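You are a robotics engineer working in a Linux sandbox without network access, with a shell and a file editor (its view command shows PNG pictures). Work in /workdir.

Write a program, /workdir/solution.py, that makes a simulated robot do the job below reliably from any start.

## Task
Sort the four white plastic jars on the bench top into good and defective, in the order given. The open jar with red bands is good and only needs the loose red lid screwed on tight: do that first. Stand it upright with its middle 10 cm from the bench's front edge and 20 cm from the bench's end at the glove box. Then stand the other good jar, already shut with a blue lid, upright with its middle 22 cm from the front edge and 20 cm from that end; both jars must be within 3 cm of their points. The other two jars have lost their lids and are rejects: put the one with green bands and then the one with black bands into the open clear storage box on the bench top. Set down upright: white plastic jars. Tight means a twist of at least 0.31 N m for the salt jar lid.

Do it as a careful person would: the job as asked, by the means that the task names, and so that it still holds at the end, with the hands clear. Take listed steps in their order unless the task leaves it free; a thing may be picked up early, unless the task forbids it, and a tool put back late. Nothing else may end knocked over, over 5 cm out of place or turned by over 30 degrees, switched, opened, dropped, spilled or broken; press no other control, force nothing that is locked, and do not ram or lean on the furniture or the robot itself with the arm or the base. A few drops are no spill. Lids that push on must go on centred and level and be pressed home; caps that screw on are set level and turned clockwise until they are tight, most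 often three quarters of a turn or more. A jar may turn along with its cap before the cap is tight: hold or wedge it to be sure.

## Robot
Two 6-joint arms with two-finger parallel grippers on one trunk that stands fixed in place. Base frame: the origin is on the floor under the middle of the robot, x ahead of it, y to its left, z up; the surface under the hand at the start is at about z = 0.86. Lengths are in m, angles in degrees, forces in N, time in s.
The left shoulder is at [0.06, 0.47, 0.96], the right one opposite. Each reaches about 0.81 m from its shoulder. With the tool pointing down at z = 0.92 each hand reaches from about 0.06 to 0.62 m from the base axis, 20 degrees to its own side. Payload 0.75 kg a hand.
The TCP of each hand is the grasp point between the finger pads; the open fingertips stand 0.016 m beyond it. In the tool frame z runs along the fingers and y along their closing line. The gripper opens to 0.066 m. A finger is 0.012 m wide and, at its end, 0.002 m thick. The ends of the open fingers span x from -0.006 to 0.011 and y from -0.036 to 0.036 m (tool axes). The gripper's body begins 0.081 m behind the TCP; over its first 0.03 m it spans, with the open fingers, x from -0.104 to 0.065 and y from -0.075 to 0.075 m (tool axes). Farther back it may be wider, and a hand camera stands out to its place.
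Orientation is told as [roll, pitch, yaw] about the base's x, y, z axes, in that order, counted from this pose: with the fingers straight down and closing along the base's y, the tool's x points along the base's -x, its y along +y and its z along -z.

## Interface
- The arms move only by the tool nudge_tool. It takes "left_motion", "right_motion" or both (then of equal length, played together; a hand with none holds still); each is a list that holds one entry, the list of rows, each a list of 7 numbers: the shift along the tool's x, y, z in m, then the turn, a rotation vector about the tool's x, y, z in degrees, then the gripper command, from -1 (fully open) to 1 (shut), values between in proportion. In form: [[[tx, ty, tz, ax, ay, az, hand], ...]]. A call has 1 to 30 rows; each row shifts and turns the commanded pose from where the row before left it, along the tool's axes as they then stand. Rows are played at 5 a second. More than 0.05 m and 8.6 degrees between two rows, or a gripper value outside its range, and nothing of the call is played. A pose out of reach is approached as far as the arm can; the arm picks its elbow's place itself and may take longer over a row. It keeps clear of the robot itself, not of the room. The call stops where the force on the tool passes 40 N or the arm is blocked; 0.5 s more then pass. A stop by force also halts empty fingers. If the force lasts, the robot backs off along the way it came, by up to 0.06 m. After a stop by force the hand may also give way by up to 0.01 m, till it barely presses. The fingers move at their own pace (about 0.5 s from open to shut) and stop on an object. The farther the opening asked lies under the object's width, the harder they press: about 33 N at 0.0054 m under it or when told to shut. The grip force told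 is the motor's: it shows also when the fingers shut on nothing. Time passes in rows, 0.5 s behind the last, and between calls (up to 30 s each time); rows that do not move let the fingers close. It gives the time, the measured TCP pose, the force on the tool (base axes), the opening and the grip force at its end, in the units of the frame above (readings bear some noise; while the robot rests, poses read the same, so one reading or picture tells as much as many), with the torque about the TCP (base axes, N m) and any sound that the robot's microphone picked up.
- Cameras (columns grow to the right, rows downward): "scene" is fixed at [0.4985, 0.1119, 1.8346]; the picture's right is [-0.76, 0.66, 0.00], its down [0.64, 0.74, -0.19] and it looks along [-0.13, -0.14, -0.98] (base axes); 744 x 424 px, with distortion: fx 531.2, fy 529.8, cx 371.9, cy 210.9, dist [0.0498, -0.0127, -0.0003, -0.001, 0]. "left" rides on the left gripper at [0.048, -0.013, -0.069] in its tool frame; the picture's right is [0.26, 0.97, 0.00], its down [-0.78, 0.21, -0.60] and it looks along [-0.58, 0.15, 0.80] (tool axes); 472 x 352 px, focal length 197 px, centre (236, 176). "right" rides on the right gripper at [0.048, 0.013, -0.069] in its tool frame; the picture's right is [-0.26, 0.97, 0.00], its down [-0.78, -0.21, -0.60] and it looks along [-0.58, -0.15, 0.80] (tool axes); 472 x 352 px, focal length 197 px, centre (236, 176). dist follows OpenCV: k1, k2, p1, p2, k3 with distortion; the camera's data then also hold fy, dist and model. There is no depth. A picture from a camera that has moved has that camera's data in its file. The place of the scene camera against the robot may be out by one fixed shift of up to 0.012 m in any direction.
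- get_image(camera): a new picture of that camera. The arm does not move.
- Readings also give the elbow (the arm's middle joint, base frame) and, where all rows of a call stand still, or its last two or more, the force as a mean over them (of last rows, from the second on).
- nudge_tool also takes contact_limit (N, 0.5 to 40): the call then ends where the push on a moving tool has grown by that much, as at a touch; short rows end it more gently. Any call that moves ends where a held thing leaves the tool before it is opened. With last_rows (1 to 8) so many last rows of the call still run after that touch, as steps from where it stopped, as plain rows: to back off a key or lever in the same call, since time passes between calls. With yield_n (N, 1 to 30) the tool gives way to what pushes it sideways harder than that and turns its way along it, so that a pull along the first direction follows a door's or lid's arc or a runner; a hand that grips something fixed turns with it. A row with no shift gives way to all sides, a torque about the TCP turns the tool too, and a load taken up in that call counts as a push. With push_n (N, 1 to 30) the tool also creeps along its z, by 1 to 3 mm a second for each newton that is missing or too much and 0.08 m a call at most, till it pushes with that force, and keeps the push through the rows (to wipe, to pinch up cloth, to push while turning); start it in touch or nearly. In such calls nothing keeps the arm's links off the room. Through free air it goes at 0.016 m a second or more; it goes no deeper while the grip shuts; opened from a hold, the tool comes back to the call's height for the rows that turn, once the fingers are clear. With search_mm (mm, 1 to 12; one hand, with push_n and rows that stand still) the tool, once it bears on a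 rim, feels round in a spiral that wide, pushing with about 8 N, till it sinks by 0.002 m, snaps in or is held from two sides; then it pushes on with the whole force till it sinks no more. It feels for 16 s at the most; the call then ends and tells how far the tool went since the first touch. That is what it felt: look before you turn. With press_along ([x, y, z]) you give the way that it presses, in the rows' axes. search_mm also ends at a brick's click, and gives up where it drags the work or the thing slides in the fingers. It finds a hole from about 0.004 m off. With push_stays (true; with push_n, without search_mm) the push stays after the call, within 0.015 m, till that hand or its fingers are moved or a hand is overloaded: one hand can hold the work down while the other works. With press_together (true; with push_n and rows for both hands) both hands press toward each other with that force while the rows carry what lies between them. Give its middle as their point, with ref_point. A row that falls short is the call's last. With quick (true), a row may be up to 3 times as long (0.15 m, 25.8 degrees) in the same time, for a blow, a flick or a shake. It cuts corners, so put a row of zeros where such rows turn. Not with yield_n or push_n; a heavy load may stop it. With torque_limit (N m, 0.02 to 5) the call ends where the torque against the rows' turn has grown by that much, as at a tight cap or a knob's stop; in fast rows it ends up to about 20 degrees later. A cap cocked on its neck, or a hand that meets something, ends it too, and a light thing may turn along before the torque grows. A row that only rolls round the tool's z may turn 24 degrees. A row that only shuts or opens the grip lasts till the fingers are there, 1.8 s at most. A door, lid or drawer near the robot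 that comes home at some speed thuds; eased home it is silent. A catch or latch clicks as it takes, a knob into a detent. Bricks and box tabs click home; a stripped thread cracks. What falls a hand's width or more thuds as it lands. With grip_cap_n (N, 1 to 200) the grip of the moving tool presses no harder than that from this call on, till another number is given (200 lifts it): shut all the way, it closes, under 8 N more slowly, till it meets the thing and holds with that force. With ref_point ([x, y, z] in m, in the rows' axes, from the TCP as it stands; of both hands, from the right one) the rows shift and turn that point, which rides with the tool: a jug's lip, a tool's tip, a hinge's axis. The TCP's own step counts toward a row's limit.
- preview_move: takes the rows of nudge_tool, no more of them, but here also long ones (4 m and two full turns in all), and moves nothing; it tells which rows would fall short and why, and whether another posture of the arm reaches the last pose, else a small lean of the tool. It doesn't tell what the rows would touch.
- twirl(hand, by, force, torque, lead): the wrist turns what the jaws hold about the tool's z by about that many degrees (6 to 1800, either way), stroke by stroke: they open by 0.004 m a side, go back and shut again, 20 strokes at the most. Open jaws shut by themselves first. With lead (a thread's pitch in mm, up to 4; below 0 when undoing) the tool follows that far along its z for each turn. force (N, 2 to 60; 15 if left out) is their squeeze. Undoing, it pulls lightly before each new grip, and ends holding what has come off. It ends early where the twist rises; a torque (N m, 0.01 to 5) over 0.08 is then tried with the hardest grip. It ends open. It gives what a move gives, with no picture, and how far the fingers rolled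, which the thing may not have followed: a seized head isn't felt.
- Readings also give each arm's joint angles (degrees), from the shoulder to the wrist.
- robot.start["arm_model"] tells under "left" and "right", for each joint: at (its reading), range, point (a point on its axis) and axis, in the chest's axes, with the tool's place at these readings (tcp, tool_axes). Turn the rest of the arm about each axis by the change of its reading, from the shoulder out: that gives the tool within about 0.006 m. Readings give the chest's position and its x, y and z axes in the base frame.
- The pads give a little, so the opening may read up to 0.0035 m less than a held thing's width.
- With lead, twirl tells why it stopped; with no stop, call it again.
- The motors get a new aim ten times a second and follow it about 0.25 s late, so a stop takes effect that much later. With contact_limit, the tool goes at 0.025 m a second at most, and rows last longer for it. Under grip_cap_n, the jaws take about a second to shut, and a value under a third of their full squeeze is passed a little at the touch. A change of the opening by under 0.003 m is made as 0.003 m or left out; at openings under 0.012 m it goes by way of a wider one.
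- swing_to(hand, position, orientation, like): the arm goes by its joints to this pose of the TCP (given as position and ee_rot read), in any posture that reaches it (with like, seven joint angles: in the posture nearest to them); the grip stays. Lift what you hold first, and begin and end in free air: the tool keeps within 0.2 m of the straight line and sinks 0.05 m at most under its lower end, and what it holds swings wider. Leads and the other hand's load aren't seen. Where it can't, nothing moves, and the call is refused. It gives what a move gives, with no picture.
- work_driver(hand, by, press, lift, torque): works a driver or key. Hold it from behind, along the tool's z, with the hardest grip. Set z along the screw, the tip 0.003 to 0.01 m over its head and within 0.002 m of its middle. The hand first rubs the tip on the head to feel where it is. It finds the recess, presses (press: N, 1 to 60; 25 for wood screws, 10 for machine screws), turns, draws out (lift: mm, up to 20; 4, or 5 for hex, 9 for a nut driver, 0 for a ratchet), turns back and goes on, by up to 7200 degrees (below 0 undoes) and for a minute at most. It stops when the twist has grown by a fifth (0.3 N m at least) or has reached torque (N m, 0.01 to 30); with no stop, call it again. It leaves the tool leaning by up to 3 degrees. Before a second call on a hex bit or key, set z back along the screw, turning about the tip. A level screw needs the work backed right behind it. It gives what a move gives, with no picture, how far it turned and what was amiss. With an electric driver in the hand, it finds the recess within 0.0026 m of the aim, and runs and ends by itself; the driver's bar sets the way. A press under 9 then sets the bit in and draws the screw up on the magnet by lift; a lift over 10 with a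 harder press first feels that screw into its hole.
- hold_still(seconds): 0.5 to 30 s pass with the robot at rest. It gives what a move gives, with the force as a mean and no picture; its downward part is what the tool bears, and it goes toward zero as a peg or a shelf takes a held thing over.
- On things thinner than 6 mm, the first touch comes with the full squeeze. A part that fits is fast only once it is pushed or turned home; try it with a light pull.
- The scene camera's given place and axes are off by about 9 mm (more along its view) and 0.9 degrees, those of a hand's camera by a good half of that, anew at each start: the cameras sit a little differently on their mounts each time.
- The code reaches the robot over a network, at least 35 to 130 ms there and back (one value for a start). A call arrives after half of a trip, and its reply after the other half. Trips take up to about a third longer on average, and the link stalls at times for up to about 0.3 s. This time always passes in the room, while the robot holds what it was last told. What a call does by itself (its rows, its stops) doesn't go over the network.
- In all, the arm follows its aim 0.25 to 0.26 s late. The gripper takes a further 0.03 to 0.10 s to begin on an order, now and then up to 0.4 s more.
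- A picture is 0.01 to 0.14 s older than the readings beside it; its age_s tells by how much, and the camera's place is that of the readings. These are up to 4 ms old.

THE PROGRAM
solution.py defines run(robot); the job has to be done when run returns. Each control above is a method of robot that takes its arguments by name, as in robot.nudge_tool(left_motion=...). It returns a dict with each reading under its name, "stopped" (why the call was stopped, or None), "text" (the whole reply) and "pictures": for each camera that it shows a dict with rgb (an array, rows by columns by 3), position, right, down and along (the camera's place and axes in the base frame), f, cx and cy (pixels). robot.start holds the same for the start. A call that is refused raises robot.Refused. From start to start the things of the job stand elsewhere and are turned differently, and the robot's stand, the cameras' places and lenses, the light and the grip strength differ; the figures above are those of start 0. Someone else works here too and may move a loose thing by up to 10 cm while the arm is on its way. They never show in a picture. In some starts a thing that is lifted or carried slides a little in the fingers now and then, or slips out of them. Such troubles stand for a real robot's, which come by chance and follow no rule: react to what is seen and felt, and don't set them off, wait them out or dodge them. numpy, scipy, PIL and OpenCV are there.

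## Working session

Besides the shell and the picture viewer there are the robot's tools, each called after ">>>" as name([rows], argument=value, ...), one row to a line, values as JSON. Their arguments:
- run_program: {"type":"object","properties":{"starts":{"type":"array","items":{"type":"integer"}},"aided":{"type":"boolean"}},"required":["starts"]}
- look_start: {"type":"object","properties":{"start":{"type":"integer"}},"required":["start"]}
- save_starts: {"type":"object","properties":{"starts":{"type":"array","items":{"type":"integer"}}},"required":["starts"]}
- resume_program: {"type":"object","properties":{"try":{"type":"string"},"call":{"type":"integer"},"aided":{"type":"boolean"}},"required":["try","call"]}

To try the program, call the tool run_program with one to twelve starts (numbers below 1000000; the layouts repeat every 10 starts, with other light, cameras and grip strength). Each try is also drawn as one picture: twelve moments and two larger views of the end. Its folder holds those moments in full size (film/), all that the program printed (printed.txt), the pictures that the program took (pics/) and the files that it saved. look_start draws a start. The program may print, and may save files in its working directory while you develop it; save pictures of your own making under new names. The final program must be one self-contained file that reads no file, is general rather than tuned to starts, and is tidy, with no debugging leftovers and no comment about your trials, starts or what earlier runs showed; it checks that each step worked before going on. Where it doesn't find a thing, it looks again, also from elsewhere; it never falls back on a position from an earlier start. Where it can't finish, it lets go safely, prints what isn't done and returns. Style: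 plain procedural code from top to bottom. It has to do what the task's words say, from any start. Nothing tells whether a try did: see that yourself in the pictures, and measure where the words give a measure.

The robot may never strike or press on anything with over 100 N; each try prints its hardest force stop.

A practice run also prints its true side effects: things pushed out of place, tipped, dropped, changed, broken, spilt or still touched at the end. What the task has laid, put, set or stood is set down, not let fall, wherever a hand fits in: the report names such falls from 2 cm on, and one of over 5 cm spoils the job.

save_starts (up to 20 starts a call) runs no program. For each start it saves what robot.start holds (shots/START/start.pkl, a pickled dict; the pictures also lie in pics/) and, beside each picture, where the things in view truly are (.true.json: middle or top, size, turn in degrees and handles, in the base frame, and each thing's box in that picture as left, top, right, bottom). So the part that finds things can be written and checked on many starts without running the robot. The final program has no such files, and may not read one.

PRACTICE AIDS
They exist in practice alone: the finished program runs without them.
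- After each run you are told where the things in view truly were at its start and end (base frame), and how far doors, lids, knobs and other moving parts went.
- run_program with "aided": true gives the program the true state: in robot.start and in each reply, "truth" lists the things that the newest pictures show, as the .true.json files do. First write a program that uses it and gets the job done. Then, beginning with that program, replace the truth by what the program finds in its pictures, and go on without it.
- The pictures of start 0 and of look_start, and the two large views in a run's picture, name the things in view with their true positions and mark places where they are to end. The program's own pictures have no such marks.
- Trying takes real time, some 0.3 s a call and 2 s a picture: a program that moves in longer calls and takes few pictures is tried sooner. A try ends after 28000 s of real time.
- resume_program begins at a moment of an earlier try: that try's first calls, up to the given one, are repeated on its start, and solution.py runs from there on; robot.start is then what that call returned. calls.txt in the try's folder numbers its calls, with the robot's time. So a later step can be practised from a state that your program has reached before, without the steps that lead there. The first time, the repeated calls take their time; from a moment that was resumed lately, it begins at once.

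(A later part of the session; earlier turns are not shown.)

>>> run_program(starts=[126,127,129,130,131,133], aided=true)

```text
start 126: the program ran to its end; ended at 1111 s after 1036 calls; force stops 7, the hardest at 40 N; side effects: store in3 was pushed out of place; picture: runs/017_start126/film.png
truly, at the start (base frame, m): salt jar middle [0.465, -0.029, 0.906], turned 161.0 degrees; front strip of the bench top [0.52, -0.6, 0.86], turned -90.0 degrees; alumina jar middle [0.654, -0.064, 0.906], turned 149.0 degrees; zirconia jar middle [0.683, -0.2, 0.906], turned -48.0 degrees; top storage box middle [0.501, -0.414, 0.911], turned -53.0 degrees; carbon black jar middle [0.49, -0.224, 0.906], turned -174.0 degrees; salt jar lid middle [0.44, -0.117, 0.868], turned -90.0 degrees; alumina jar lid middle [0.654, -0.064, 0.948], turned 149.0 degrees
truly, at the end (base frame, m): salt jar middle [0.478, 0.245, 0.906], turned 161.0 degrees; front strip of the bench top [0.52, -0.6, 0.86], turned -90.0 degrees; alumina jar middle [0.599, 0.246, 0.906], turned 160.0 degrees; zirconia jar middle [0.575, -0.341, 0.894], turned 109.0 degrees; top storage box middle [0.52, -0.353, 0.911], turned -74.0 degrees; carbon black jar middle [0.49, -0.224, 0.906], turned -174.0 degrees; salt jar lid middle [0.478, 0.245, 0.949], turned 115.0 degrees
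truly, parts that move: airlock door clamp turns from 0 (shut) to 90 (open) degrees: -0 at the start, -0 to -0 on the way, -0 at the end; argon refill valve turns from 0 (shut) to 90 (open) degrees: -0 at the start, -0 to -0 on the way, -0 at the end; box lamp button slides from 0 (shut) to 2 (open) mm: -0 at the start, -0 to -0 on the way, -0 at the end; vacuum valve turns from 0 (shut) to 90 (open) degrees: -0 at the start, -0 to -0 on the way, -0 at the end; vacuum pump button slides from 0 (shut) to 2 (open) mm: -0 at the start, -0 to -0 on the way, -0 at the end; airlock door turns from 0 (shut) to 100 (open) degrees: 0 at the start, 0 to 0 on the way, 0 at the end; balance tare button slides from 0 (shut) to 2 (open) mm: -0 at the start, -0 to -0 on the way, -0 at the end; balance left door slides from 0 (shut) to 150 (open) mm: 0 at the start, 0 to 0 on the way, 0 at the end
inject pick lid
Trouble: the red lid has been moved.
inject mouth
inject tighten
Trouble: both hands can't get at the jar with red bands.
Lost sight of the jar with red bands.
inject pick blue
Lost sight of the jar with the blue lid.
inject box green
Trouble: the right hand was stopped: stopped in row 8 (right hand): the force on the tool passed its limit at 40 N (the readings are from after the stop); the commanded pose is now the measured one.
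Lost sight of the jar with green bands.
Lost sight of the jar with green bands.
Lost sight of the jar with green bands.
Lost sight of the jar with green bands.
Not done: putting the jar with green bands into the box; putting the jar with black bands into the box.

start 127: the program ran to its end; ended at 426 s after 366 calls; force stops 0; side effects: none; picture: runs/017_start127/film.png
truly, at the start (base frame, m): salt jar middle [0.431, 0.19, 0.906], turned 25.0 degrees; front strip of the bench top [0.37, -0.5, 0.86], turned -90.0 degrees; alumina jar middle [0.609, 0.154, 0.906], turned -14.0 degrees; zirconia jar middle [0.584, 0.044, 0.906], turned -127.0 degrees; top storage box middle [0.428, -0.154, 0.911], turned 80.0 degrees; carbon black jar middle [0.441, 0.022, 0.906], turned 106.0 degrees; salt jar lid middle [0.385, 0.11, 0.868], turned -90.0 degrees; airlock door clamp middle [0.643, 0.195, 1.1], turned to -0.0 degrees (shut 0.0, open 90.0); argon refill valve middle [0.633, 0.347, 1.025], turned to -0.0 degrees (shut 0.0, open 90.0); alumina jar lid middle [0.609, 0.154, 0.948], turned -14.0 degrees; teaspoon middle [0.54, -0.37, 0.867], turned -86.0 degrees; vacuum valve middle [0.633, 0.482, 1.025], turned to -0.0 degrees (shut 0.0, open 90.0); box lamp button middle [0.657, 0.347, 0.925], slid to -0.0 (shut 0.0, open 0.002); balance tare button middle [0.652, -0.4, 0.917], slid to -0.0 (shut 0.0, open 0.002); sponge middle [0.655, 0.29, 0.877]
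truly, at the end (base frame, m): salt jar middle [0.33, 0.35, 0.906], turned 24.0 degrees; alumina jar middle [0.452, 0.35, 0.906], turned 66.0 degrees; zirconia jar middle [0.478, -0.147, 0.91], turned -109.0 degrees; top storage box middle [0.428, -0.154, 0.911], turned 80.0 degrees; carbon black jar middle [0.388, -0.146, 0.91], turned 135.0 degrees; salt jar lid middle [0.33, 0.35, 0.949], turned -31.0 degrees; alumina jar lid middle [0.452, 0.35, 0.948], turned 66.0 degrees
truly, parts that move: airlock door clamp turns from 0 (shut) to 90 (open) degrees: -0 at the start, -0 to -0 on the way, -0 at the end; argon refill valve turns from 0 (shut) to 90 (open) degrees: -0 at the start, -0 to -0 on the way, -0 at the end; vacuum valve turns from 0 (shut) to 90 (open) degrees: -0 at the start, -0 to -0 on the way, -0 at the end; box lamp button slides from 0 (shut) to 2 (open) mm: -0 at the start, -0 to -0 on the way, -0 at the end; balance tare button slides from 0 (shut) to 2 (open) mm: -0 at the start, -0 to -0 on the way, -0 at the end; vacuum pump button slides from 0 (shut) to 2 (open) mm: -0 at the start, -0 to -0 on the way, -0 at the end; airlock door turns from 0 (shut) to 100 (open) degrees: 0 at the start, 0 to 0 on the way, 0 at the end; balance left door slides from 0 (shut) to 150 (open) mm: 0 at the start, 0 to 0 on the way, 0 at the end
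inject pick lid
Trouble: the red lid has been moved.
inject mouth
inject tighten
Trouble: both hands can't get at the jar with red bands.
inject pick blue
Trouble: the jar with the blue lid has been moved.
inject box green
Done.

start 129: the program ran to its end; ended at 535 s after 501 calls; force stops 0; side effects: none; picture: runs/017_start129/film.png
truly, at the start (base frame, m): salt jar middle [0.344, 0.125, 0.906], turned 82.0 degrees; front strip of the bench top [0.37, -0.5, 0.86], turned -90.0 degrees; alumina jar middle [0.522, 0.091, 0.906], turned -101.0 degrees; zirconia jar middle [0.519, -0.036, 0.906], turned 43.0 degrees; top storage box middle [0.367, -0.199, 0.911], turned -80.0 degrees; carbon black jar middle [0.35, -0.029, 0.906], turned -8.0 degrees; salt jar lid middle [0.29, 0.044, 0.868], turned -90.0 degrees; alumina jar lid middle [0.522, 0.091, 0.948], turned -101.0 degrees; airlock door clamp middle [0.643, 0.195, 1.1], turned to -0.0 degrees (shut 0.0, open 90.0); sponge middle [0.56, 0.224, 0.876]; teaspoon middle [0.54, -0.37, 0.867], turned -86.0 degrees; argon refill valve middle [0.633, 0.347, 1.025], turned to -0.0 degrees (shut 0.0, open 90.0); marker pen middle [0.55, 0.384, 0.869], turned -82.0 degrees; balance tare button middle [0.652, -0.4, 0.917], slid to -0.0 (shut 0.0, open 0.002)
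truly, at the end (base frame, m): salt jar middle [0.332, 0.349, 0.906], turned 78.0 degrees; alumina jar middle [0.453, 0.35, 0.906], turned -81.0 degrees; zirconia jar middle [0.409, -0.174, 0.91], turned 4.0 degrees; top storage box middle [0.367, -0.199, 0.911], turned -80.0 degrees; carbon black jar middle [0.323, -0.206, 0.91], turned -8.0 degrees; salt jar lid middle [0.332, 0.349, 0.949], turned 6.0 degrees; alumina jar lid middle [0.453, 0.35, 0.948], turned -81.0 degrees
truly, parts that move: airlock door clamp turns from 0 (shut) to 90 (open) degrees: -0 at the start, -0 to -0 on the way, -0 at the end; argon refill valve turns from 0 (shut) to 90 (open) degrees: -0 at the start, -0 to -0 on the way, -0 at the end; balance tare button slides from 0 (shut) to 2 (open) mm: -0 at the start, -0 to -0 on the way, -0 at the end; box lamp button slides from 0 (shut) to 2 (open) mm: -0 at the start, -0 to -0 on the way, -0 at the end; vacuum valve turns from 0 (shut) to 90 (open) degrees: -0 at the start, -0 to -0 on the way, -0 at the end; vacuum pump button slides from 0 (shut) to 2 (open) mm: -0 at the start, -0 to -0 on the way, -0 at the end; airlock door turns from 0 (shut) to 100 (open) degrees: 0 at the start, 0 to 0 on the way, 0 at the end; balance left door slides from 0 (shut) to 150 (open) mm: 0 at the start, 0 to 0 on the way, 0 at the end
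inject pick lid
inject mouth
inject tighten
Lost sight of the jar with red bands.
inject pick blue
Trouble: the jar with the blue lid has been moved.
Trouble: the jar with green bands has been moved.
inject box green
Done.

start 130: the program ran to its end; ended at 561 s after 547 calls; force stops 0; side effects: none; picture: runs/017_start130/film.png
truly, at the start (base frame, m): salt jar middle [0.401, 0.108, 0.906], turned 127.0 degrees; front strip of the bench top [0.42, -0.6, 0.86], turned -90.0 degrees; alumina jar middle [0.581, 0.082, 0.906], turned -171.0 degrees; zirconia jar middle [0.599, -0.058, 0.906], turned -111.0 degrees; top storage box middle [0.454, -0.302, 0.911], turned 176.0 degrees; carbon black jar middle [0.427, -0.072, 0.906], turned 33.0 degrees; salt jar lid middle [0.375, 0.01, 0.868], turned -90.0 degrees; alumina jar lid middle [0.581, 0.082, 0.948], turned -171.0 degrees; airlock door clamp middle [0.693, 0.095, 1.1], turned to -0.0 degrees (shut 0.0, open 90.0)
truly, at the end (base frame, m): salt jar middle [0.382, 0.25, 0.906], turned 128.0 degrees; front strip of the bench top [0.42, -0.6, 0.86], turned -90.0 degrees; alumina jar middle [0.502, 0.252, 0.906], turned -122.0 degrees; zirconia jar middle [0.473, -0.257, 0.91], turned -143.0 degrees; top storage box middle [0.454, -0.302, 0.911], turned 176.0 degrees; carbon black jar middle [0.438, -0.343, 0.91], turned -8.0 degrees; salt jar lid middle [0.382, 0.25, 0.949], turned 11.0 degrees; alumina jar lid middle [0.502, 0.252, 0.948], turned -122.0 degrees
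truly, parts that move: airlock door clamp turns from 0 (shut) to 90 (open) degrees: -0 at the start, -0 to -0 on the way, -0 at the end; argon refill valve turns from 0 (shut) to 90 (open) degrees: -0 at the start, -0 to -0 on the way, -0 at the end; box lamp button slides from 0 (shut) to 2 (open) mm: -0 at the start, -0 to -0 on the way, -0 at the end; vacuum valve turns from 0 (shut) to 90 (open) degrees: -0 at the start, -0 to -0 on the way, -0 at the end; vacuum pump button slides from 0 (shut) to 2 (open) mm: -0 at the start, -0 to -0 on the way, -0 at the end; airlock door turns from 0 (shut) to 100 (open) degrees: 0 at the start, 0 to 0 on the way, 0 at the end; balance tare button slides from 0 (shut) to 2 (open) mm: -0 at the start, -0 to -0 on the way, -0 at the end; balance left door slides from 0 (shut) to 150 (open) mm: 0 at the start, 0 to 0 on the way, 0 at the end
inject pick lid
Trouble: the red lid has been moved.
inject mouth
Trouble: no way to carry the red lid.
inject tighten
Trouble: both hands can't get at the jar with red bands.
inject pick blue
Lost sight of the jar with the blue lid.
inject box green
Done.

start 131: the program ran to its end; ended at 483 s after 443 calls; force stops 0; side effects: none; picture: runs/017_start131/film.png
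truly, at the start (base frame, m): salt jar middle [0.316, 0.092, 0.906], turned -176.0 degrees; front strip of the bench top [0.37, -0.5, 0.86], turned -90.0 degrees; alumina jar middle [0.515, 0.073, 0.906], turned -114.0 degrees; zirconia jar middle [0.513, -0.062, 0.906], turned -71.0 degrees; top storage box middle [0.342, -0.296, 0.911], turned 24.0 degrees; carbon black jar middle [0.355, -0.083, 0.906], turned -105.0 degrees; salt jar lid middle [0.29, 0.0, 0.868], turned -90.0 degrees; alumina jar lid middle [0.515, 0.073, 0.948], turned -114.0 degrees; teaspoon middle [0.54, -0.37, 0.867], turned -86.0 degrees; airlock door clamp middle [0.643, 0.195, 1.1], turned to -0.0 degrees (shut 0.0, open 90.0); sponge middle [0.56, 0.18, 0.876]; balance tare button middle [0.652, -0.4, 0.917], slid to -0.0 (shut 0.0, open 0.002)
truly, at the end (base frame, m): salt jar middle [0.331, 0.346, 0.906], turned -176.0 degrees; front strip of the bench top [0.37, -0.5, 0.86], turned -90.0 degrees; alumina jar middle [0.453, 0.347, 0.906], turned -113.0 degrees; zirconia jar middle [0.339, -0.248, 0.91], turned -72.0 degrees; top storage box middle [0.342, -0.296, 0.911], turned 24.0 degrees; carbon black jar middle [0.36, -0.336, 0.91], turned -106.0 degrees; salt jar lid middle [0.331, 0.346, 0.949], turned 11.0 degrees; alumina jar lid middle [0.453, 0.347, 0.948], turned -113.0 degrees
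truly, parts that move: airlock door clamp turns from 0 (shut) to 90 (open) degrees: -0 at the start, -0 to -0 on the way, -0 at the end; balance tare button slides from 0 (shut) to 2 (open) mm: -0 at the start, -0 to -0 on the way, -0 at the end; argon refill valve turns from 0 (shut) to 90 (open) degrees: -0 at the start, -0 to -0 on the way, -0 at the end; box lamp button slides from 0 (shut) to 2 (open) mm: -0 at the start, -0 to -0 on the way, -0 at the end; vacuum valve turns from 0 (shut) to 90 (open) degrees: -0 at the start, -0 to -0 on the way, -0 at the end; vacuum pump button slides from 0 (shut) to 2 (open) mm: -0 at the start, -0 to -0 on the way, -0 at the end; airlock door turns from 0 (shut) to 100 (open) degrees: 0 at the start, 0 to 0 on the way, 0 at the end; balance left door slides from 0 (shut) to 150 (open) mm: 0 at the start, 0 to 0 on the way, 0 at the end
inject pick lid
Trouble: the red lid has been moved.
inject mouth
inject tighten
Trouble: both hands can't get at the jar with red bands.
inject pick blue
Lost sight of the jar with the blue lid.
inject box green
Done.

start 133: the program ran to its end; ended at 644 s after 641 calls; force stops 0; side effects: none; picture: runs/017_start133/film.png
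truly, at the start (base frame, m): salt jar middle [0.385, 0.126, 0.906], turned 118.0 degrees; front strip of the bench top [0.42, -0.55, 0.86], turned -90.0 degrees; alumina jar middle [0.541, 0.096, 0.906], turned -33.0 degrees; zirconia jar middle [0.537, -0.053, 0.906], turned -177.0 degrees; top storage box middle [0.396, -0.299, 0.911], turned 109.0 degrees; carbon black jar middle [0.382, -0.084, 0.906], turned -131.0 degrees; salt jar lid middle [0.34, 0.027, 0.868], turned -90.0 degrees; alumina jar lid middle [0.541, 0.096, 0.948], turned -33.0 degrees; airlock door clamp middle [0.693, 0.145, 1.1], turned to -0.0 degrees (shut 0.0, open 90.0)
truly, at the end (base frame, m): salt jar middle [0.379, 0.303, 0.906], turned 118.0 degrees; front strip of the bench top [0.42, -0.55, 0.86], turned -90.0 degrees; alumina jar middle [0.505, 0.3, 0.906], turned -33.0 degrees; zirconia jar middle [0.465, -0.33, 0.91], turned -177.0 degrees; top storage box middle [0.402, -0.335, 0.911], turned 102.0 degrees; carbon black jar middle [0.358, -0.33, 0.91], turned -131.0 degrees; salt jar lid middle [0.379, 0.303, 0.949], turned 12.0 degrees; alumina jar lid middle [0.505, 0.3, 0.948], turned -33.0 degrees
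truly, parts that move: airlock door clamp turns from 0 (shut) to 90 (open) degrees: -0 at the start, -0 to -0 on the way, -0 at the end; argon refill valve turns from 0 (shut) to 90 (open) degrees: -0 at the start, -0 to -0 on the way, -0 at the end; box lamp button slides from 0 (shut) to 2 (open) mm: -0 at the start, -0 to -0 on the way, -0 at the end; vacuum valve turns from 0 (shut) to 90 (open) degrees: -0 at the start, -0 to -0 on the way, -0 at the end; vacuum pump button slides from 0 (shut) to 2 (open) mm: -0 at the start, -0 to -0 on the way, -0 at the end; airlock door turns from 0 (shut) to 100 (open) degrees: 0 at the start, 0 to 0 on the way, 0 at the end; balance left door slides from 0 (shut) to 150 (open) mm: 0 at the start, 0 to 0 on the way, 0 at the end; balance sliding lid slides from 0 (shut) to 150 (open) mm: 0 at the start, 0 to 0 on the way, 0 at the end
inject pick lid
Trouble: the red lid has been moved.
inject mouth
inject tighten
Trouble: the jar with red bands has been moved.
inject pick blue
Trouble: the jar with the blue lid has been moved.
inject box green
Done.
```

```bash
cd /workdir && ls && ls src && wc -l src/*.py && cat build.sh
```

```text
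an1.py
an10.py
an2.py
an3.py
an4.py
an5.py
an6.py
an7.py
an8.py
an9.py
build.sh
chk.py
dbg.py
exp.py
inj.py
kin.py
mont.py
off.py
pics
runs
sheet.py
shots
solution.py
src
start0
t1.py
t10.py
t11.py
t12.py
t2.py
t3.py
t4.py
t5.py
t6.py
t7.py
t8.py
t9.py
tmp
vis0.py
a_head.py
b_kin.py
c_vis.py
d_clear.py
e_state.py
f_move.py
g_survey.py
h_plan.py
i_handle.py
j_cap.py
k_job.py
   48 src/a_head.py
  100 src/b_kin.py
  496 src/c_vis.py
   94 src/d_clear.py
   58 src/e_state.py
  158 src/f_move.py
  128 src/g_survey.py
  130 src/h_plan.py
  166 src/i_handle.py
   99 src/j_cap.py
  106 src/k_job.py
 1583 total
cd /workdir; cat src/*.py $@ > solution.py; python3 -c "import ast;ast.parse(open('solution.py').read())"
```

```bash
cd /workdir && cat src/a_head.py src/b_kin.py src/d_clear.py src/e_state.py src/f_move.py
```

```text
"""Sort four jars: cap and stand the two good ones, put the two rejects into the box.

The program fits the outlines of jars, lid, box and its own fingers to its pictures. One least-squares
estimate holds both where the things are and how far arms and cameras are off their readings.
Every step is planned on that estimate, checked by a close look, and checked again when it is done.
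Lengths are in metres and angles in radians unless a name or comment says otherwise.
"""
import cv2
import numpy as np
from scipy.ndimage import map_coordinates
from scipy.spatial.transform import Rotation

DEG = np.pi / 180
UP = np.array([0.0, 0.0, 1.0])
HANDS = ("left", "right")
BENCH_Z = 0.86
JARS = ("salt", "blue", "green", "black")
TITLES = {"salt": "the jar with red bands", "blue": "the jar with the blue lid", "green": "the jar with green bands",
          "black": "the jar with black bands", "lid": "the red lid", "box": "the storage box"}

# Shapes: profiles as (radius, height), the box as (half width, half length, height).
BODY = [(0.0275, 0.0), (0.0301, 0.003), (0.0301, 0.060), (0.0278, 0.066), (0.0235, 0.074)]
NECK = [(0.0227, 0.074), (0.0227, 0.093)]
COLLAR = [(0.0248, 0.0755), (0.0248, 0.078)]
LID = [(0.0254, 0.0), (0.0255, 0.015), (0.0246, 0.016)]
LID_LOOSE, LID_SHUT = 0.083, 0.080
BOX = (0.0745, 0.131, 0.103)
BOX_FLOOR = 0.005
# Each fingertip's outline as the hand camera sees it, in tool axes, with y counted from the gripping face.
FINGERTIPS = np.array([[[-25.7, 12.5, -15], [-1.1, -1.0, 12.9], [7.8, 0.8, 18.0], [14.5, 14.8, -15]],
                       [[-12.1, -3.1, -15], [-1.3, -0.2, 15.7], [8.4, -0.5, 16.6], [15.0, -14.0, -15]]]) / 1000

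# The arms: upper arm (ahead, up), forearm, wrist to TCP; joint senses against the model used here.
UPPER_ARM, FOREARM, HAND_LENGTH = (0.05955, 0.3), 0.3, 0.1997
SENSE = {"left": np.array([-1, 1, 1, -1, 1, -1]), "right": np.ones(6)}
REAL_JOINTS = [0, 1, 3, 4, 5, 6]
FINGERS_DOWN = np.diag([-1.0, 1.0, -1.0])
FULL_OPENING = 0.066


class Trouble(Exception):
    """A step that did not work."""


class Lost(Trouble):
    """The named thing is not where it was thought to be."""


# ---------------------------------------------------------------- kinematics

def turn(axis, angle):
    """Rotation matrices about the axis 0, 1 or 2 for an array of angles."""
    angle = np.asarray(angle, float)
    matrix = np.zeros(angle.shape + (3, 3))
    i, j = (axis + 1) % 3, (axis + 2) % 3
    matrix[..., axis, axis] = 1
    matrix[..., i, i] = matrix[..., j, j] = np.cos(angle)
    matrix[..., j, i] = np.sin(angle)
    matrix[..., i, j] = -np.sin(angle)
    return matrix


def from_vector(vector):
    return Rotation.from_rotvec(vector).as_matrix()


def to_vector(matrix):
    return Rotation.from_matrix(matrix).as_rotvec()


def apply(matrix, vector):
    return (matrix @ np.asarray(vector, float)[..., None])[..., 0]


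def wrap(angle):
    return (angle + np.pi) % (2 * np.pi) - np.pi


def length(vector):
    return np.linalg.norm(vector, axis=-1)


def aim(tilt, heading):
    """Tool axes with a level closing line and the fingers tilted from straight down toward the heading."""
    return turn(2, heading) @ turn(1, -np.asarray(tilt)) @ FINGERS_DOWN


def forward(q):
    """TCP, tool axes, wrist and elbow, counted from the shoulder, for an array of joint vectors."""
    waist = turn(2, q[..., 0])
    elbow = waist @ turn(1, q[..., 1]) @ np.array([UPPER_ARM[0], 0, UPPER_ARM[1]])
    forearm = waist @ turn(1, q[..., 1] + q[..., 2])
    wrist = elbow + FOREARM * forearm[..., 2]
    axes = forearm @ turn(2, q[..., 3]) @ turn(1, q[..., 4]) @ turn(2, q[..., 5])
    return wrist + HAND_LENGTH * axes[..., 2], axes, wrist, elbow


def inverse(tcp, axes, bend):
    """Joint vectors for poses counted from the shoulder; bend is the sign of the wrist's pitch. NaN out of reach."""
    wrist = tcp - HAND_LENGTH * axes[..., 2]
    upper, crook, span = np.hypot(*UPPER_ARM), np.arctan2(*UPPER_ARM), length(wrist)
    with np.errstate(invalid="ignore"):
        at_shoulder = np.arccos((upper ** 2 + span ** 2 - FOREARM ** 2) / (2 * upper * span))
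        at_elbow = np.arccos((upper ** 2 + FOREARM ** 2 - span ** 2) / (2 * upper * FOREARM))
    waist = np.arctan2(wrist[..., 1], wrist[..., 0])
    shoulder = np.arctan2(length(wrist[..., :2]), wrist[..., 2]) - at_shoulder - crook
    elbow = np.pi - at_elbow + crook
    rest = np.swapaxes(turn(2, waist) @ turn(1, shoulder + elbow), -1, -2) @ axes
    return np.stack([waist, shoulder, elbow, np.arctan2(bend * rest[..., 1, 2], bend * rest[..., 0, 2]),
                     bend * np.arccos(np.clip(rest[..., 2, 2], -1, 1)),
                     np.arctan2(bend * rest[..., 2, 1], -bend * rest[..., 2, 0])], axis=-1)


def joints_near(tcp, axes, guess):
    """The joint vector next to the guess that gives this pose; it also works with a straight wrist."""
    q = np.array(guess, float)
    for _ in range(4):
        tcps, frames = forward(q + 1e-5 * np.eye(7, 6, -1))[:2]
        slope = np.c_[tcps[1:] - tcps[0], 0.2 * to_vector(frames[1:] @ frames[0].T)].T / 1e-5
        error = np.r_[tcp - tcps[0], 0.2 * to_vector(axes @ frames[0].T)]
        q += np.linalg.solve(slope.T @ slope + 1e-4 * np.eye(6), slope.T @ error)
    return q


def arm_errors(world, hand):
    """The 18 estimated errors of an arm: joint zeros, base shift, base turn, camera shift, camera turn."""
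    return world["x"][world["slot"][hand]]


def true_tool(world, hand, q, errors=None):
    """Where the TCP, the tool's axes, the wrist and the elbow truly are at the read joint angles q."""
    errors = arm_errors(world, hand) if errors is None else errors
    tcp, axes, wrist, elbow = forward(q + errors[..., :6])
    lean, origin = from_vector(errors[..., 9:12]), world["shoulder"][hand] + errors[..., 6:9]
    return origin + apply(lean, tcp), lean @ axes, origin + apply(lean, wrist), origin + apply(lean, elbow)


def true_joints(world, hand, tcp, axes, bend):
    """The joint readings at which the tool truly has this pose."""
    errors = arm_errors(world, hand)
    lean = from_vector(errors[9:12])
    return wrap(inverse((tcp - world["shoulder"][hand] - errors[6:9]) @ lean, lean.T @ axes, bend) - errors[:6])


def tool_now(world, hand):
    return true_tool(world, hand, world["q"][hand])[:2]


# ---------------------------------------------------------------- clearance

# The hand as spheres (x, y, z, radius) in tool axes; a finger's y is counted from its gripping face.
FINGER_SPHERES = np.array([(3, 1, 11, 5), (2, 4, -2, 8), (7, 9, -19, 10), (-7, 9, -19, 10), (15, 15, -39, 13),
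                           (-15, 15, -39, 13), (14, 17, -61, 14), (-14, 17, -61, 14)]) / 1000
FINGER_ROOTS = [5, 7, 13, 15]
BODY_SPHERES = np.array([(x, y, -91, 17) for x in (-10, 10) for y in (-63, -42, -21, 0, 21, 42, 63)]
                        + [(x, y, z, 17) for x, z in ((-88, -110), (-80, -126), (-66, -120)) for y in (-9, 9)]
                        + [(-45, 0, -124, 16), (34, 0, -90, 11), (0, 0, -122, 31), (0, 0, -160, 34), (0, 0, -200, 38)]) / 1000
FOREARM_SPHERES = [(0.17, 0.037), (0.33, 0.035), (0.5, 0.028), (0.67, 0.028), (0.83, 0.034), (1.0, 0.045)]
UPPER_ARM_SPHERES = [(0.25, 0.05), (0.5, 0.05), (0.75, 0.05), (1.0, 0.07)]
# What is built onto the bench, as low and high corners counted from the bench's corner at the glove box.
FURNITURE = [((0.07, 0.015, 0), (1, 1, 1.2)),               # glove box
             ((0.42, -0.30, 0), (1, 0.02, 0.6)),            # airlock and its panel
             ((0.383, -0.265, 0.145), (0.43, -0.02, 0.185)),  # valve handles
             ((0.331, -0.37, 0.23), (0.49, -0.35, 0.25)),   # handle of the door clamp
             ((0.425, -0.365, 0.08), (1, -0.29, 0.45)),     # airlock door
             ((0.53, -0.40, 0.1), (1, -0.30, 0.4)),         # its handle
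             ((0.40, -1.03, 0), (1, -0.79, 0.09)),          # balance
             ((0.49, -1.03, 0), (1, -0.79, 0.4)),           # its draught shield
             ((0.51, -0.79, 0), (0.65, -0.64, 0.1))]        # vial rack


def arm_spheres(world, hand, q, opening):
    """Centres and radii of spheres that cover an arm, the fingers first, for an array of joint vectors."""
    tcp, axes, wrist, elbow = true_tool(world, hand, q)
    finger = FINGER_SPHERES + [0, opening / 2, 0, 0]
    lens = world["mount"][hand][0] + arm_errors(world, hand)[12:15]
    spheres = np.r_[finger, finger * [1, -1, 1, 1], BODY_SPHERES, [np.r_[lens + [0.002, 0, -0.011], 0.015]]]
    centres = [tcp[..., None, :] + spheres[:, :3] @ np.swapaxes(axes, -1, -2)]
    radii = [spheres[:, 3]]
    for start, end, chain in ((wrist, elbow, FOREARM_SPHERES), (elbow, world["shoulder"][hand], UPPER_ARM_SPHERES)):
        shares, sizes = np.array(chain).T
        centres.append(start[..., None, :] + shares[:, None] * (end - start)[..., None, :])
        radii.append(sizes)
    return np.concatenate(centres, axis=-2), np.concatenate(radii)


def blocks(world, skip):
    """The furniture and the box's walls as (origin, axes, low corner, high corner)."""
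    found = []
    if world["corner"] is not None:
        origin, axes = np.r_[world["corner"][:2], BENCH_Z], turn(2, world["corner"][2])
        found += [(origin, axes, np.array(low), np.array(high)) for low, high in FURNITURE]
    if "box" in world["slot"] and "box" not in skip:
        origin, axes = pose_in(world, world["slot"]["box"])
        x, y, z = BOX
        for side in (1, -1):
            for low in ((x - 0.006, -y, 0), (-x, y - 0.006, 0)):
                ends = np.array([low, BOX]) * [side, side, 1]
                found.append((origin, axes, ends.min(axis=0), ends.max(axis=0)))
    return found


def room_gaps(world, centres, radii, skip):
    """Each sphere's distance from the furniture and from the things that are not to be skipped."""
    gaps = np.full(centres.shape[:-1], 1.0)
    for origin, axes, low, high in blocks(world, skip):
        local = (centres - origin) @ axes
        gaps = np.minimum(gaps, length(np.maximum(np.maximum(low - local, local - high), 0)))
    for name in things(world):
        if name != "box" and name not in skip:
            offset = centres - place_of(world, name)
            for radius, top in [(0.0255, 0.016)] if name == "lid" else [(0.03, 0.068), (0.0255, 0.096)]:
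                gaps = np.minimum(gaps, np.hypot(np.maximum(length(offset[..., :2]) - radius, 0), np.maximum(offset[..., 2] - top, 0)))
    return gaps - radii


def other_hand(hand):
    return HANDS[1 - HANDS.index(hand)]


def clearance(world, hand, q, skip=(), other=None):
    """The arm's least distance from anything, for an array of joint vectors; -1 where the joints can't be so.
    The other arm is taken as it stands, at the joints given as other, or left out if other is False."""
    q = np.asarray(q)
    limits = world["limits"][hand]
    valid = ((q > limits[:, 0] + 4 * DEG) & (q < limits[:, 1] - 4 * DEG)).all(axis=-1) & (q[..., 2] > 20 * DEG)
    centres, radii = arm_spheres(world, hand, q[valid], FULL_OPENING)
    gaps = room_gaps(world, centres, radii, skip)
    above = centres[..., :-1, 2] - radii[:-1] - BENCH_Z + 0.008
    above[..., :2 * len(FINGER_SPHERES)] += 0.015
    own = length(centres[..., :-10, :2] - world["shoulder"][hand][:2]) - radii[:-10] - 0.08
    least = np.min([gaps.min(axis=-1), above.min(axis=-1), own.min(axis=-1)], axis=0)
    if other is not False:
        idle = other_hand(hand)
        others, sizes = arm_spheres(world, idle, world["q"][idle] if other is None else other, world["opening"][idle])
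        between = (centres ** 2).sum(axis=-1)[..., None] + (others ** 2).sum(axis=-1) - 2 * centres @ others.T
        least = np.minimum(least, (np.sqrt(np.maximum(between, 0)) - radii[:, None] - sizes).min(axis=(-1, -2)))
    result = np.full(q.shape[:-1], -1.0)
    result[valid] = least
    return result


# ---------------------------------------------------------------- readings and pictures

def note_readings(world, reply):
    for hand in HANDS:
        axes = Rotation.from_euler("xyz", reply[hand + "_ee_rot"], degrees=True).as_matrix() @ FINGERS_DOWN
        guess = np.array(reply[hand + "_joint angles"])[REAL_JOINTS] * DEG * SENSE[hand]
        world["q"][hand] = joints_near(np.array(reply[hand + "_position"]) - world["shoulder"][hand], axes, guess)
        world["opening"][hand] = reply[hand + "_opening"]
    world["reply"] = reply


def new_world(robot):
    """All that the program knows, as it stands at the start."""
    start = robot.start
    world = {"robot": robot, "x": np.zeros(0), "prior": np.zeros(0), "spread": np.zeros(0), "slot": {}, "seen": [],
             "shoulder": {}, "limits": {}, "mount": {}, "q": {}, "opening": {}, "lids": {"blue": LID_SHUT},
             "corner": None, "held": None, "boxed": [], "at rest": True, "screwed": 0.0, "fingers seen": [], "order": {}, "aim": {}, "lean": {}, "trim": {}, "grip": {hand: -1.0 for hand in HANDS}}
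    for camera, picture in start["pictures"].items():
        axes = Rotation.from_matrix(np.c_[picture["right"], picture["down"], picture["along"]]).as_matrix()
        world["mount"][camera] = np.array(picture["position"], float), axes
    add_unknowns(world, "scene", np.zeros(6), [0.01] * 3 + [0.012] * 3)
    add_unknowns(world, "fingers", np.zeros(6), [1e-5] * 6)
    for hand in HANDS:
        model = start["arm_model"][hand]
        world["shoulder"][hand] = np.array(start["chest position"]) + model["point"][1]
        world["limits"][hand] = np.array(model["range"])[REAL_JOINTS] * DEG
        add_unknowns(world, hand, np.zeros(18), np.r_[np.array([1.2, 0.7, 0.7, 3.5, 2.5, 2.5]) * DEG, 0.007, 0.007, 0.004,
                                                     np.array([0.5, 0.5, 0.01]) * DEG, [0.0045] * 3, [0.4 * DEG] * 3])
    note_readings(world, start)
    for hand in HANDS:
        tcp, axes = tool_now(world, hand)
        place, camera_axes = world["mount"][hand]
        world["mount"][hand] = (place - tcp) @ axes, axes.T @ camera_axes
        start_afresh(world, hand)
    return world


def call(world, control, **arguments):
    reply = getattr(world["robot"], control)(**arguments)
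    note_readings(world, reply)
    world["at rest"] = control == "hold_still"
    if world["held"] and world["opening"][world["held"]["hand"]] < 0.035:
        name, world["held"] = world["held"]["name"], None
        print(f"{TITLES[name].capitalize()} has slipped out of the fingers.")
        raise Lost(name)
    return reply


def look(world, camera):
    """A new view. Pictures trail the readings, so the arms come to rest first."""
    if not world["at rest"]:
        call(world, "hold_still", seconds=0.5)
    view = make_view(world, camera, world["robot"].get_image(camera=camera)["pictures"][camera])
    if world["held"]:
        see_held(world, view)
    return view


# ---------------------------------------------------------------- moving the arms

def softness(q):
    """How far the soft joints sag from their order, and how far friction holds them back when they move."""
    reach = length(forward(q)[2][:2])
    return (np.array([0, 3.0 * reach, 0.4, 0, 0.15, 0]) * DEG,
            np.array([0.15, 0.5 + 1.2 * reach, 0.45, 0.22, 0.2, 0.18]) * DEG)


def start_afresh(world, hand):
    """Takes the arm's order to be the one that holds it where it is."""
    q = world["q"][hand]
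    world["aim"][hand], world["order"][hand] = q.copy(), q - softness(q)[0]
    world["lean"][hand], world["trim"][hand] = np.zeros(6), np.zeros(6)


def send(world, hand, orders, **options):
    """Plays joint orders as rows. Returns why the robot stopped, or None."""
    rows = []
    for order in orders:
        poses = forward(np.array([world["order"][hand], order]))
        parts = int(max(length(poses[0][1] - poses[0][0]) / 0.045, length(to_vector(poses[1][0].T @ poses[1][1])) / (8 * DEG))) + 1
        tcps, frames = forward(np.linspace(world["order"][hand], order, parts + 1))[:2]
        for k in range(parts):
            row = np.r_[(tcps[k + 1] - tcps[k]) @ frames[k], to_vector(frames[k].T @ frames[k + 1]) / DEG, world["grip"][hand]]
            rows.append(row.tolist())
        world["order"][hand] = order
    for first in range(0, len(rows), 30):
        stopped = call(world, "nudge_tool", **{hand + "_motion": [rows[first:first + 30]]}, **options)["stopped"]
        if stopped:
            start_afresh(world, hand)
            return stopped
    return None


def follow(world, hand, path, **options):
    """Moves through the joint vectors of the path, making up for sag and friction."""
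    orders = []
    for q in path:
        world["lean"][hand] = np.clip(world["lean"][hand] + (q - world["aim"][hand]) / (0.12 * DEG), -1, 1)
        world["aim"][hand] = q
        sag, friction = softness(q)
        orders.append(q - sag + world["lean"][hand] * friction + world["trim"][hand])
    return send(world, hand, orders, **options)


def settle(world, hand, within=0.001, tries=8):
    """Corrects joint by joint until the tool rests where it was aimed. Returns why the robot stopped, or None."""
    goal = world["aim"][hand]
    for attempt in range(tries):
        tcps, frames = forward(np.array([goal, world["q"][hand]]))[:2]
        miss = max(length((tcps[1] - tcps[0]) * [1, 1, 0.6]), length(to_vector(frames[0].T @ frames[1])) / 10)
        if miss < within * (1 + attempt / 10):
            break
        error = goal - world["q"][hand]
        error *= np.abs(error) * [0.5, 0.3, 0.4, 0.2, 0.2, 0.06] > within * 0.35
        sag, friction = softness(goal)
        lean = np.where(error != 0, np.sign(error), world["lean"][hand])
        world["trim"][hand] += error - 0.25 * (lean - world["lean"][hand]) * friction
        world["lean"][hand] = lean
        stopped = send(world, hand, [goal - sag + lean * friction + world["trim"][hand]] * 2)
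        if stopped:
            return stopped
    return None


def relax(world, hand):
    """Orders the joints to the middle of their play, or they would creep on. Returns why the robot stopped, or None."""
    world["lean"][hand] = np.zeros(6)
    return follow(world, hand, [world["aim"][hand]])


def line(world, hand, tcp, axes, step=0.015):
    """The joint vectors along the straight way from where the hand is aimed to the pose."""
    start, frame = true_tool(world, hand, world["aim"][hand])[:2]
    swing = to_vector(axes @ frame.T)
    shares = np.linspace(0, 1, int(max(length(tcp - start) / step, length(swing) / (step * 4))) + 2)[1:, None]
    return true_joints(world, hand, start + shares * (tcp - start), from_vector(shares * swing) @ frame, np.sign(world["aim"][hand][4]))


def slide(world, hand, tcp, axes, step=0.015, **options):
    """Moves the tool straight to the pose. Returns why the robot stopped, or None."""
    path = line(world, hand, tcp, axes, step)
    if not np.isfinite(path).all() or np.abs(np.diff(np.r_[[world["aim"][hand]], path], axis=0)).max() > 30 * DEG:
        return "the way is out of reach"
    return follow(world, hand, path, **options)


def set_grip(world, hand, opening, **options):
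    world["grip"][hand] = float(np.clip(1 - 2 * opening / FULL_OPENING, -1, 1))
    return send(world, hand, [world["order"][hand]] * 3, **options)


def joint_line(start, end):
    return np.linspace(start, end, int(np.abs(end - start).max() / (2.5 * DEG)) + 2)


def free_way(world, hand, goal):
    """Joint vectors to go through, straight from one to the next, that keep the empty hand clear of everything."""
    start = world["q"][hand]
    ends = clearance(world, hand, [start, goal])
    random = np.random.default_rng(0)

    def clear(a, b):
        path = joint_line(a, b)
        tcps = true_tool(world, hand, path)[0]
        near = [np.minimum(0.035, min(gap, 0.02) - 0.003 + 0.15 * length(tcps - true_tool(world, hand, end)[0]))
                for gap, end in zip(ends, (start, goal))]
        return (clearance(world, hand, path) >= np.minimum(*near)).all()

    if clear(start, goal):
        return [goal]
    trees = [[(start, [])], [(goal, [])]]
    for attempt in range(500):
        grow, rest = trees[attempt % 2], trees[1 - attempt % 2]
        base, way = grow[random.integers(len(grow))] if attempt > 60 else grow[0]
        node = base + random.random() * 0.7 * (rest[0][0] - base) + np.array([0, -10, -4, 0, 0, 0]) * DEG
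        node = node + random.normal(size=6) * np.array([8, 10, 12, 12, 15, 20]) * DEG * (0.7 + attempt / 200)
        if clearance(world, hand, [node])[0] < 0.015 or not clear(base, node):
            continue
        grow.append((node, way + [node]))
        for meeting, tail in sorted(rest, key=lambda entry: length(entry[0] - node))[:3]:
            if clear(node, meeting):
                vias = way + [node] + tail[::-1]
                return (vias if attempt % 2 == 0 else vias[::-1]) + [goal]
    raise Trouble(f"no free way for the {hand} hand")


def travel(world, hand, goal):
    """Brings the empty hand to the joint vector by a free way."""
    for via in free_way(world, hand, goal):
        start = world["q"][hand]
        for q in np.linspace(start, via, int((np.abs(via - start) * [1, 1, 1, 0.5, 0.7, 0.4]).max() / (35 * DEG)) + 2)[1:]:
            order = q - softness(q)[0]
            tcp, axes = forward(order)[:2]
            angles = Rotation.from_matrix(axes @ FINGERS_DOWN).as_euler("xyz", degrees=True)
            try:
                stopped = call(world, "swing_to", hand=hand, position=(tcp + world["shoulder"][hand]).tolist(), orientation=angles.tolist(),
                               like=np.insert(order * SENSE[hand] / DEG, 2, 0).tolist())["stopped"]
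            except world["robot"].Refused as refusal:
                stopped = str(refusal)
            start_afresh(world, hand)
            if stopped:
                raise Trouble(f"the {hand} hand was stopped on its way: {stopped}")
            world["aim"][hand], world["order"][hand] = q, order
            world["lean"][hand] = np.clip((q - start) / (2 * DEG), -1, 1)


def home(hand):
    """The joint vector with the hand beside its shoulder, out of the other's way and out of the scene camera's view."""
    return np.array([65 * SENSE[hand][0], -18, 100, 0, 98, 0]) * DEG


def park(world, hand):
    if np.abs(world["q"][hand] - home(hand)).max() > 5 * DEG:
        travel(world, hand, home(hand))
```

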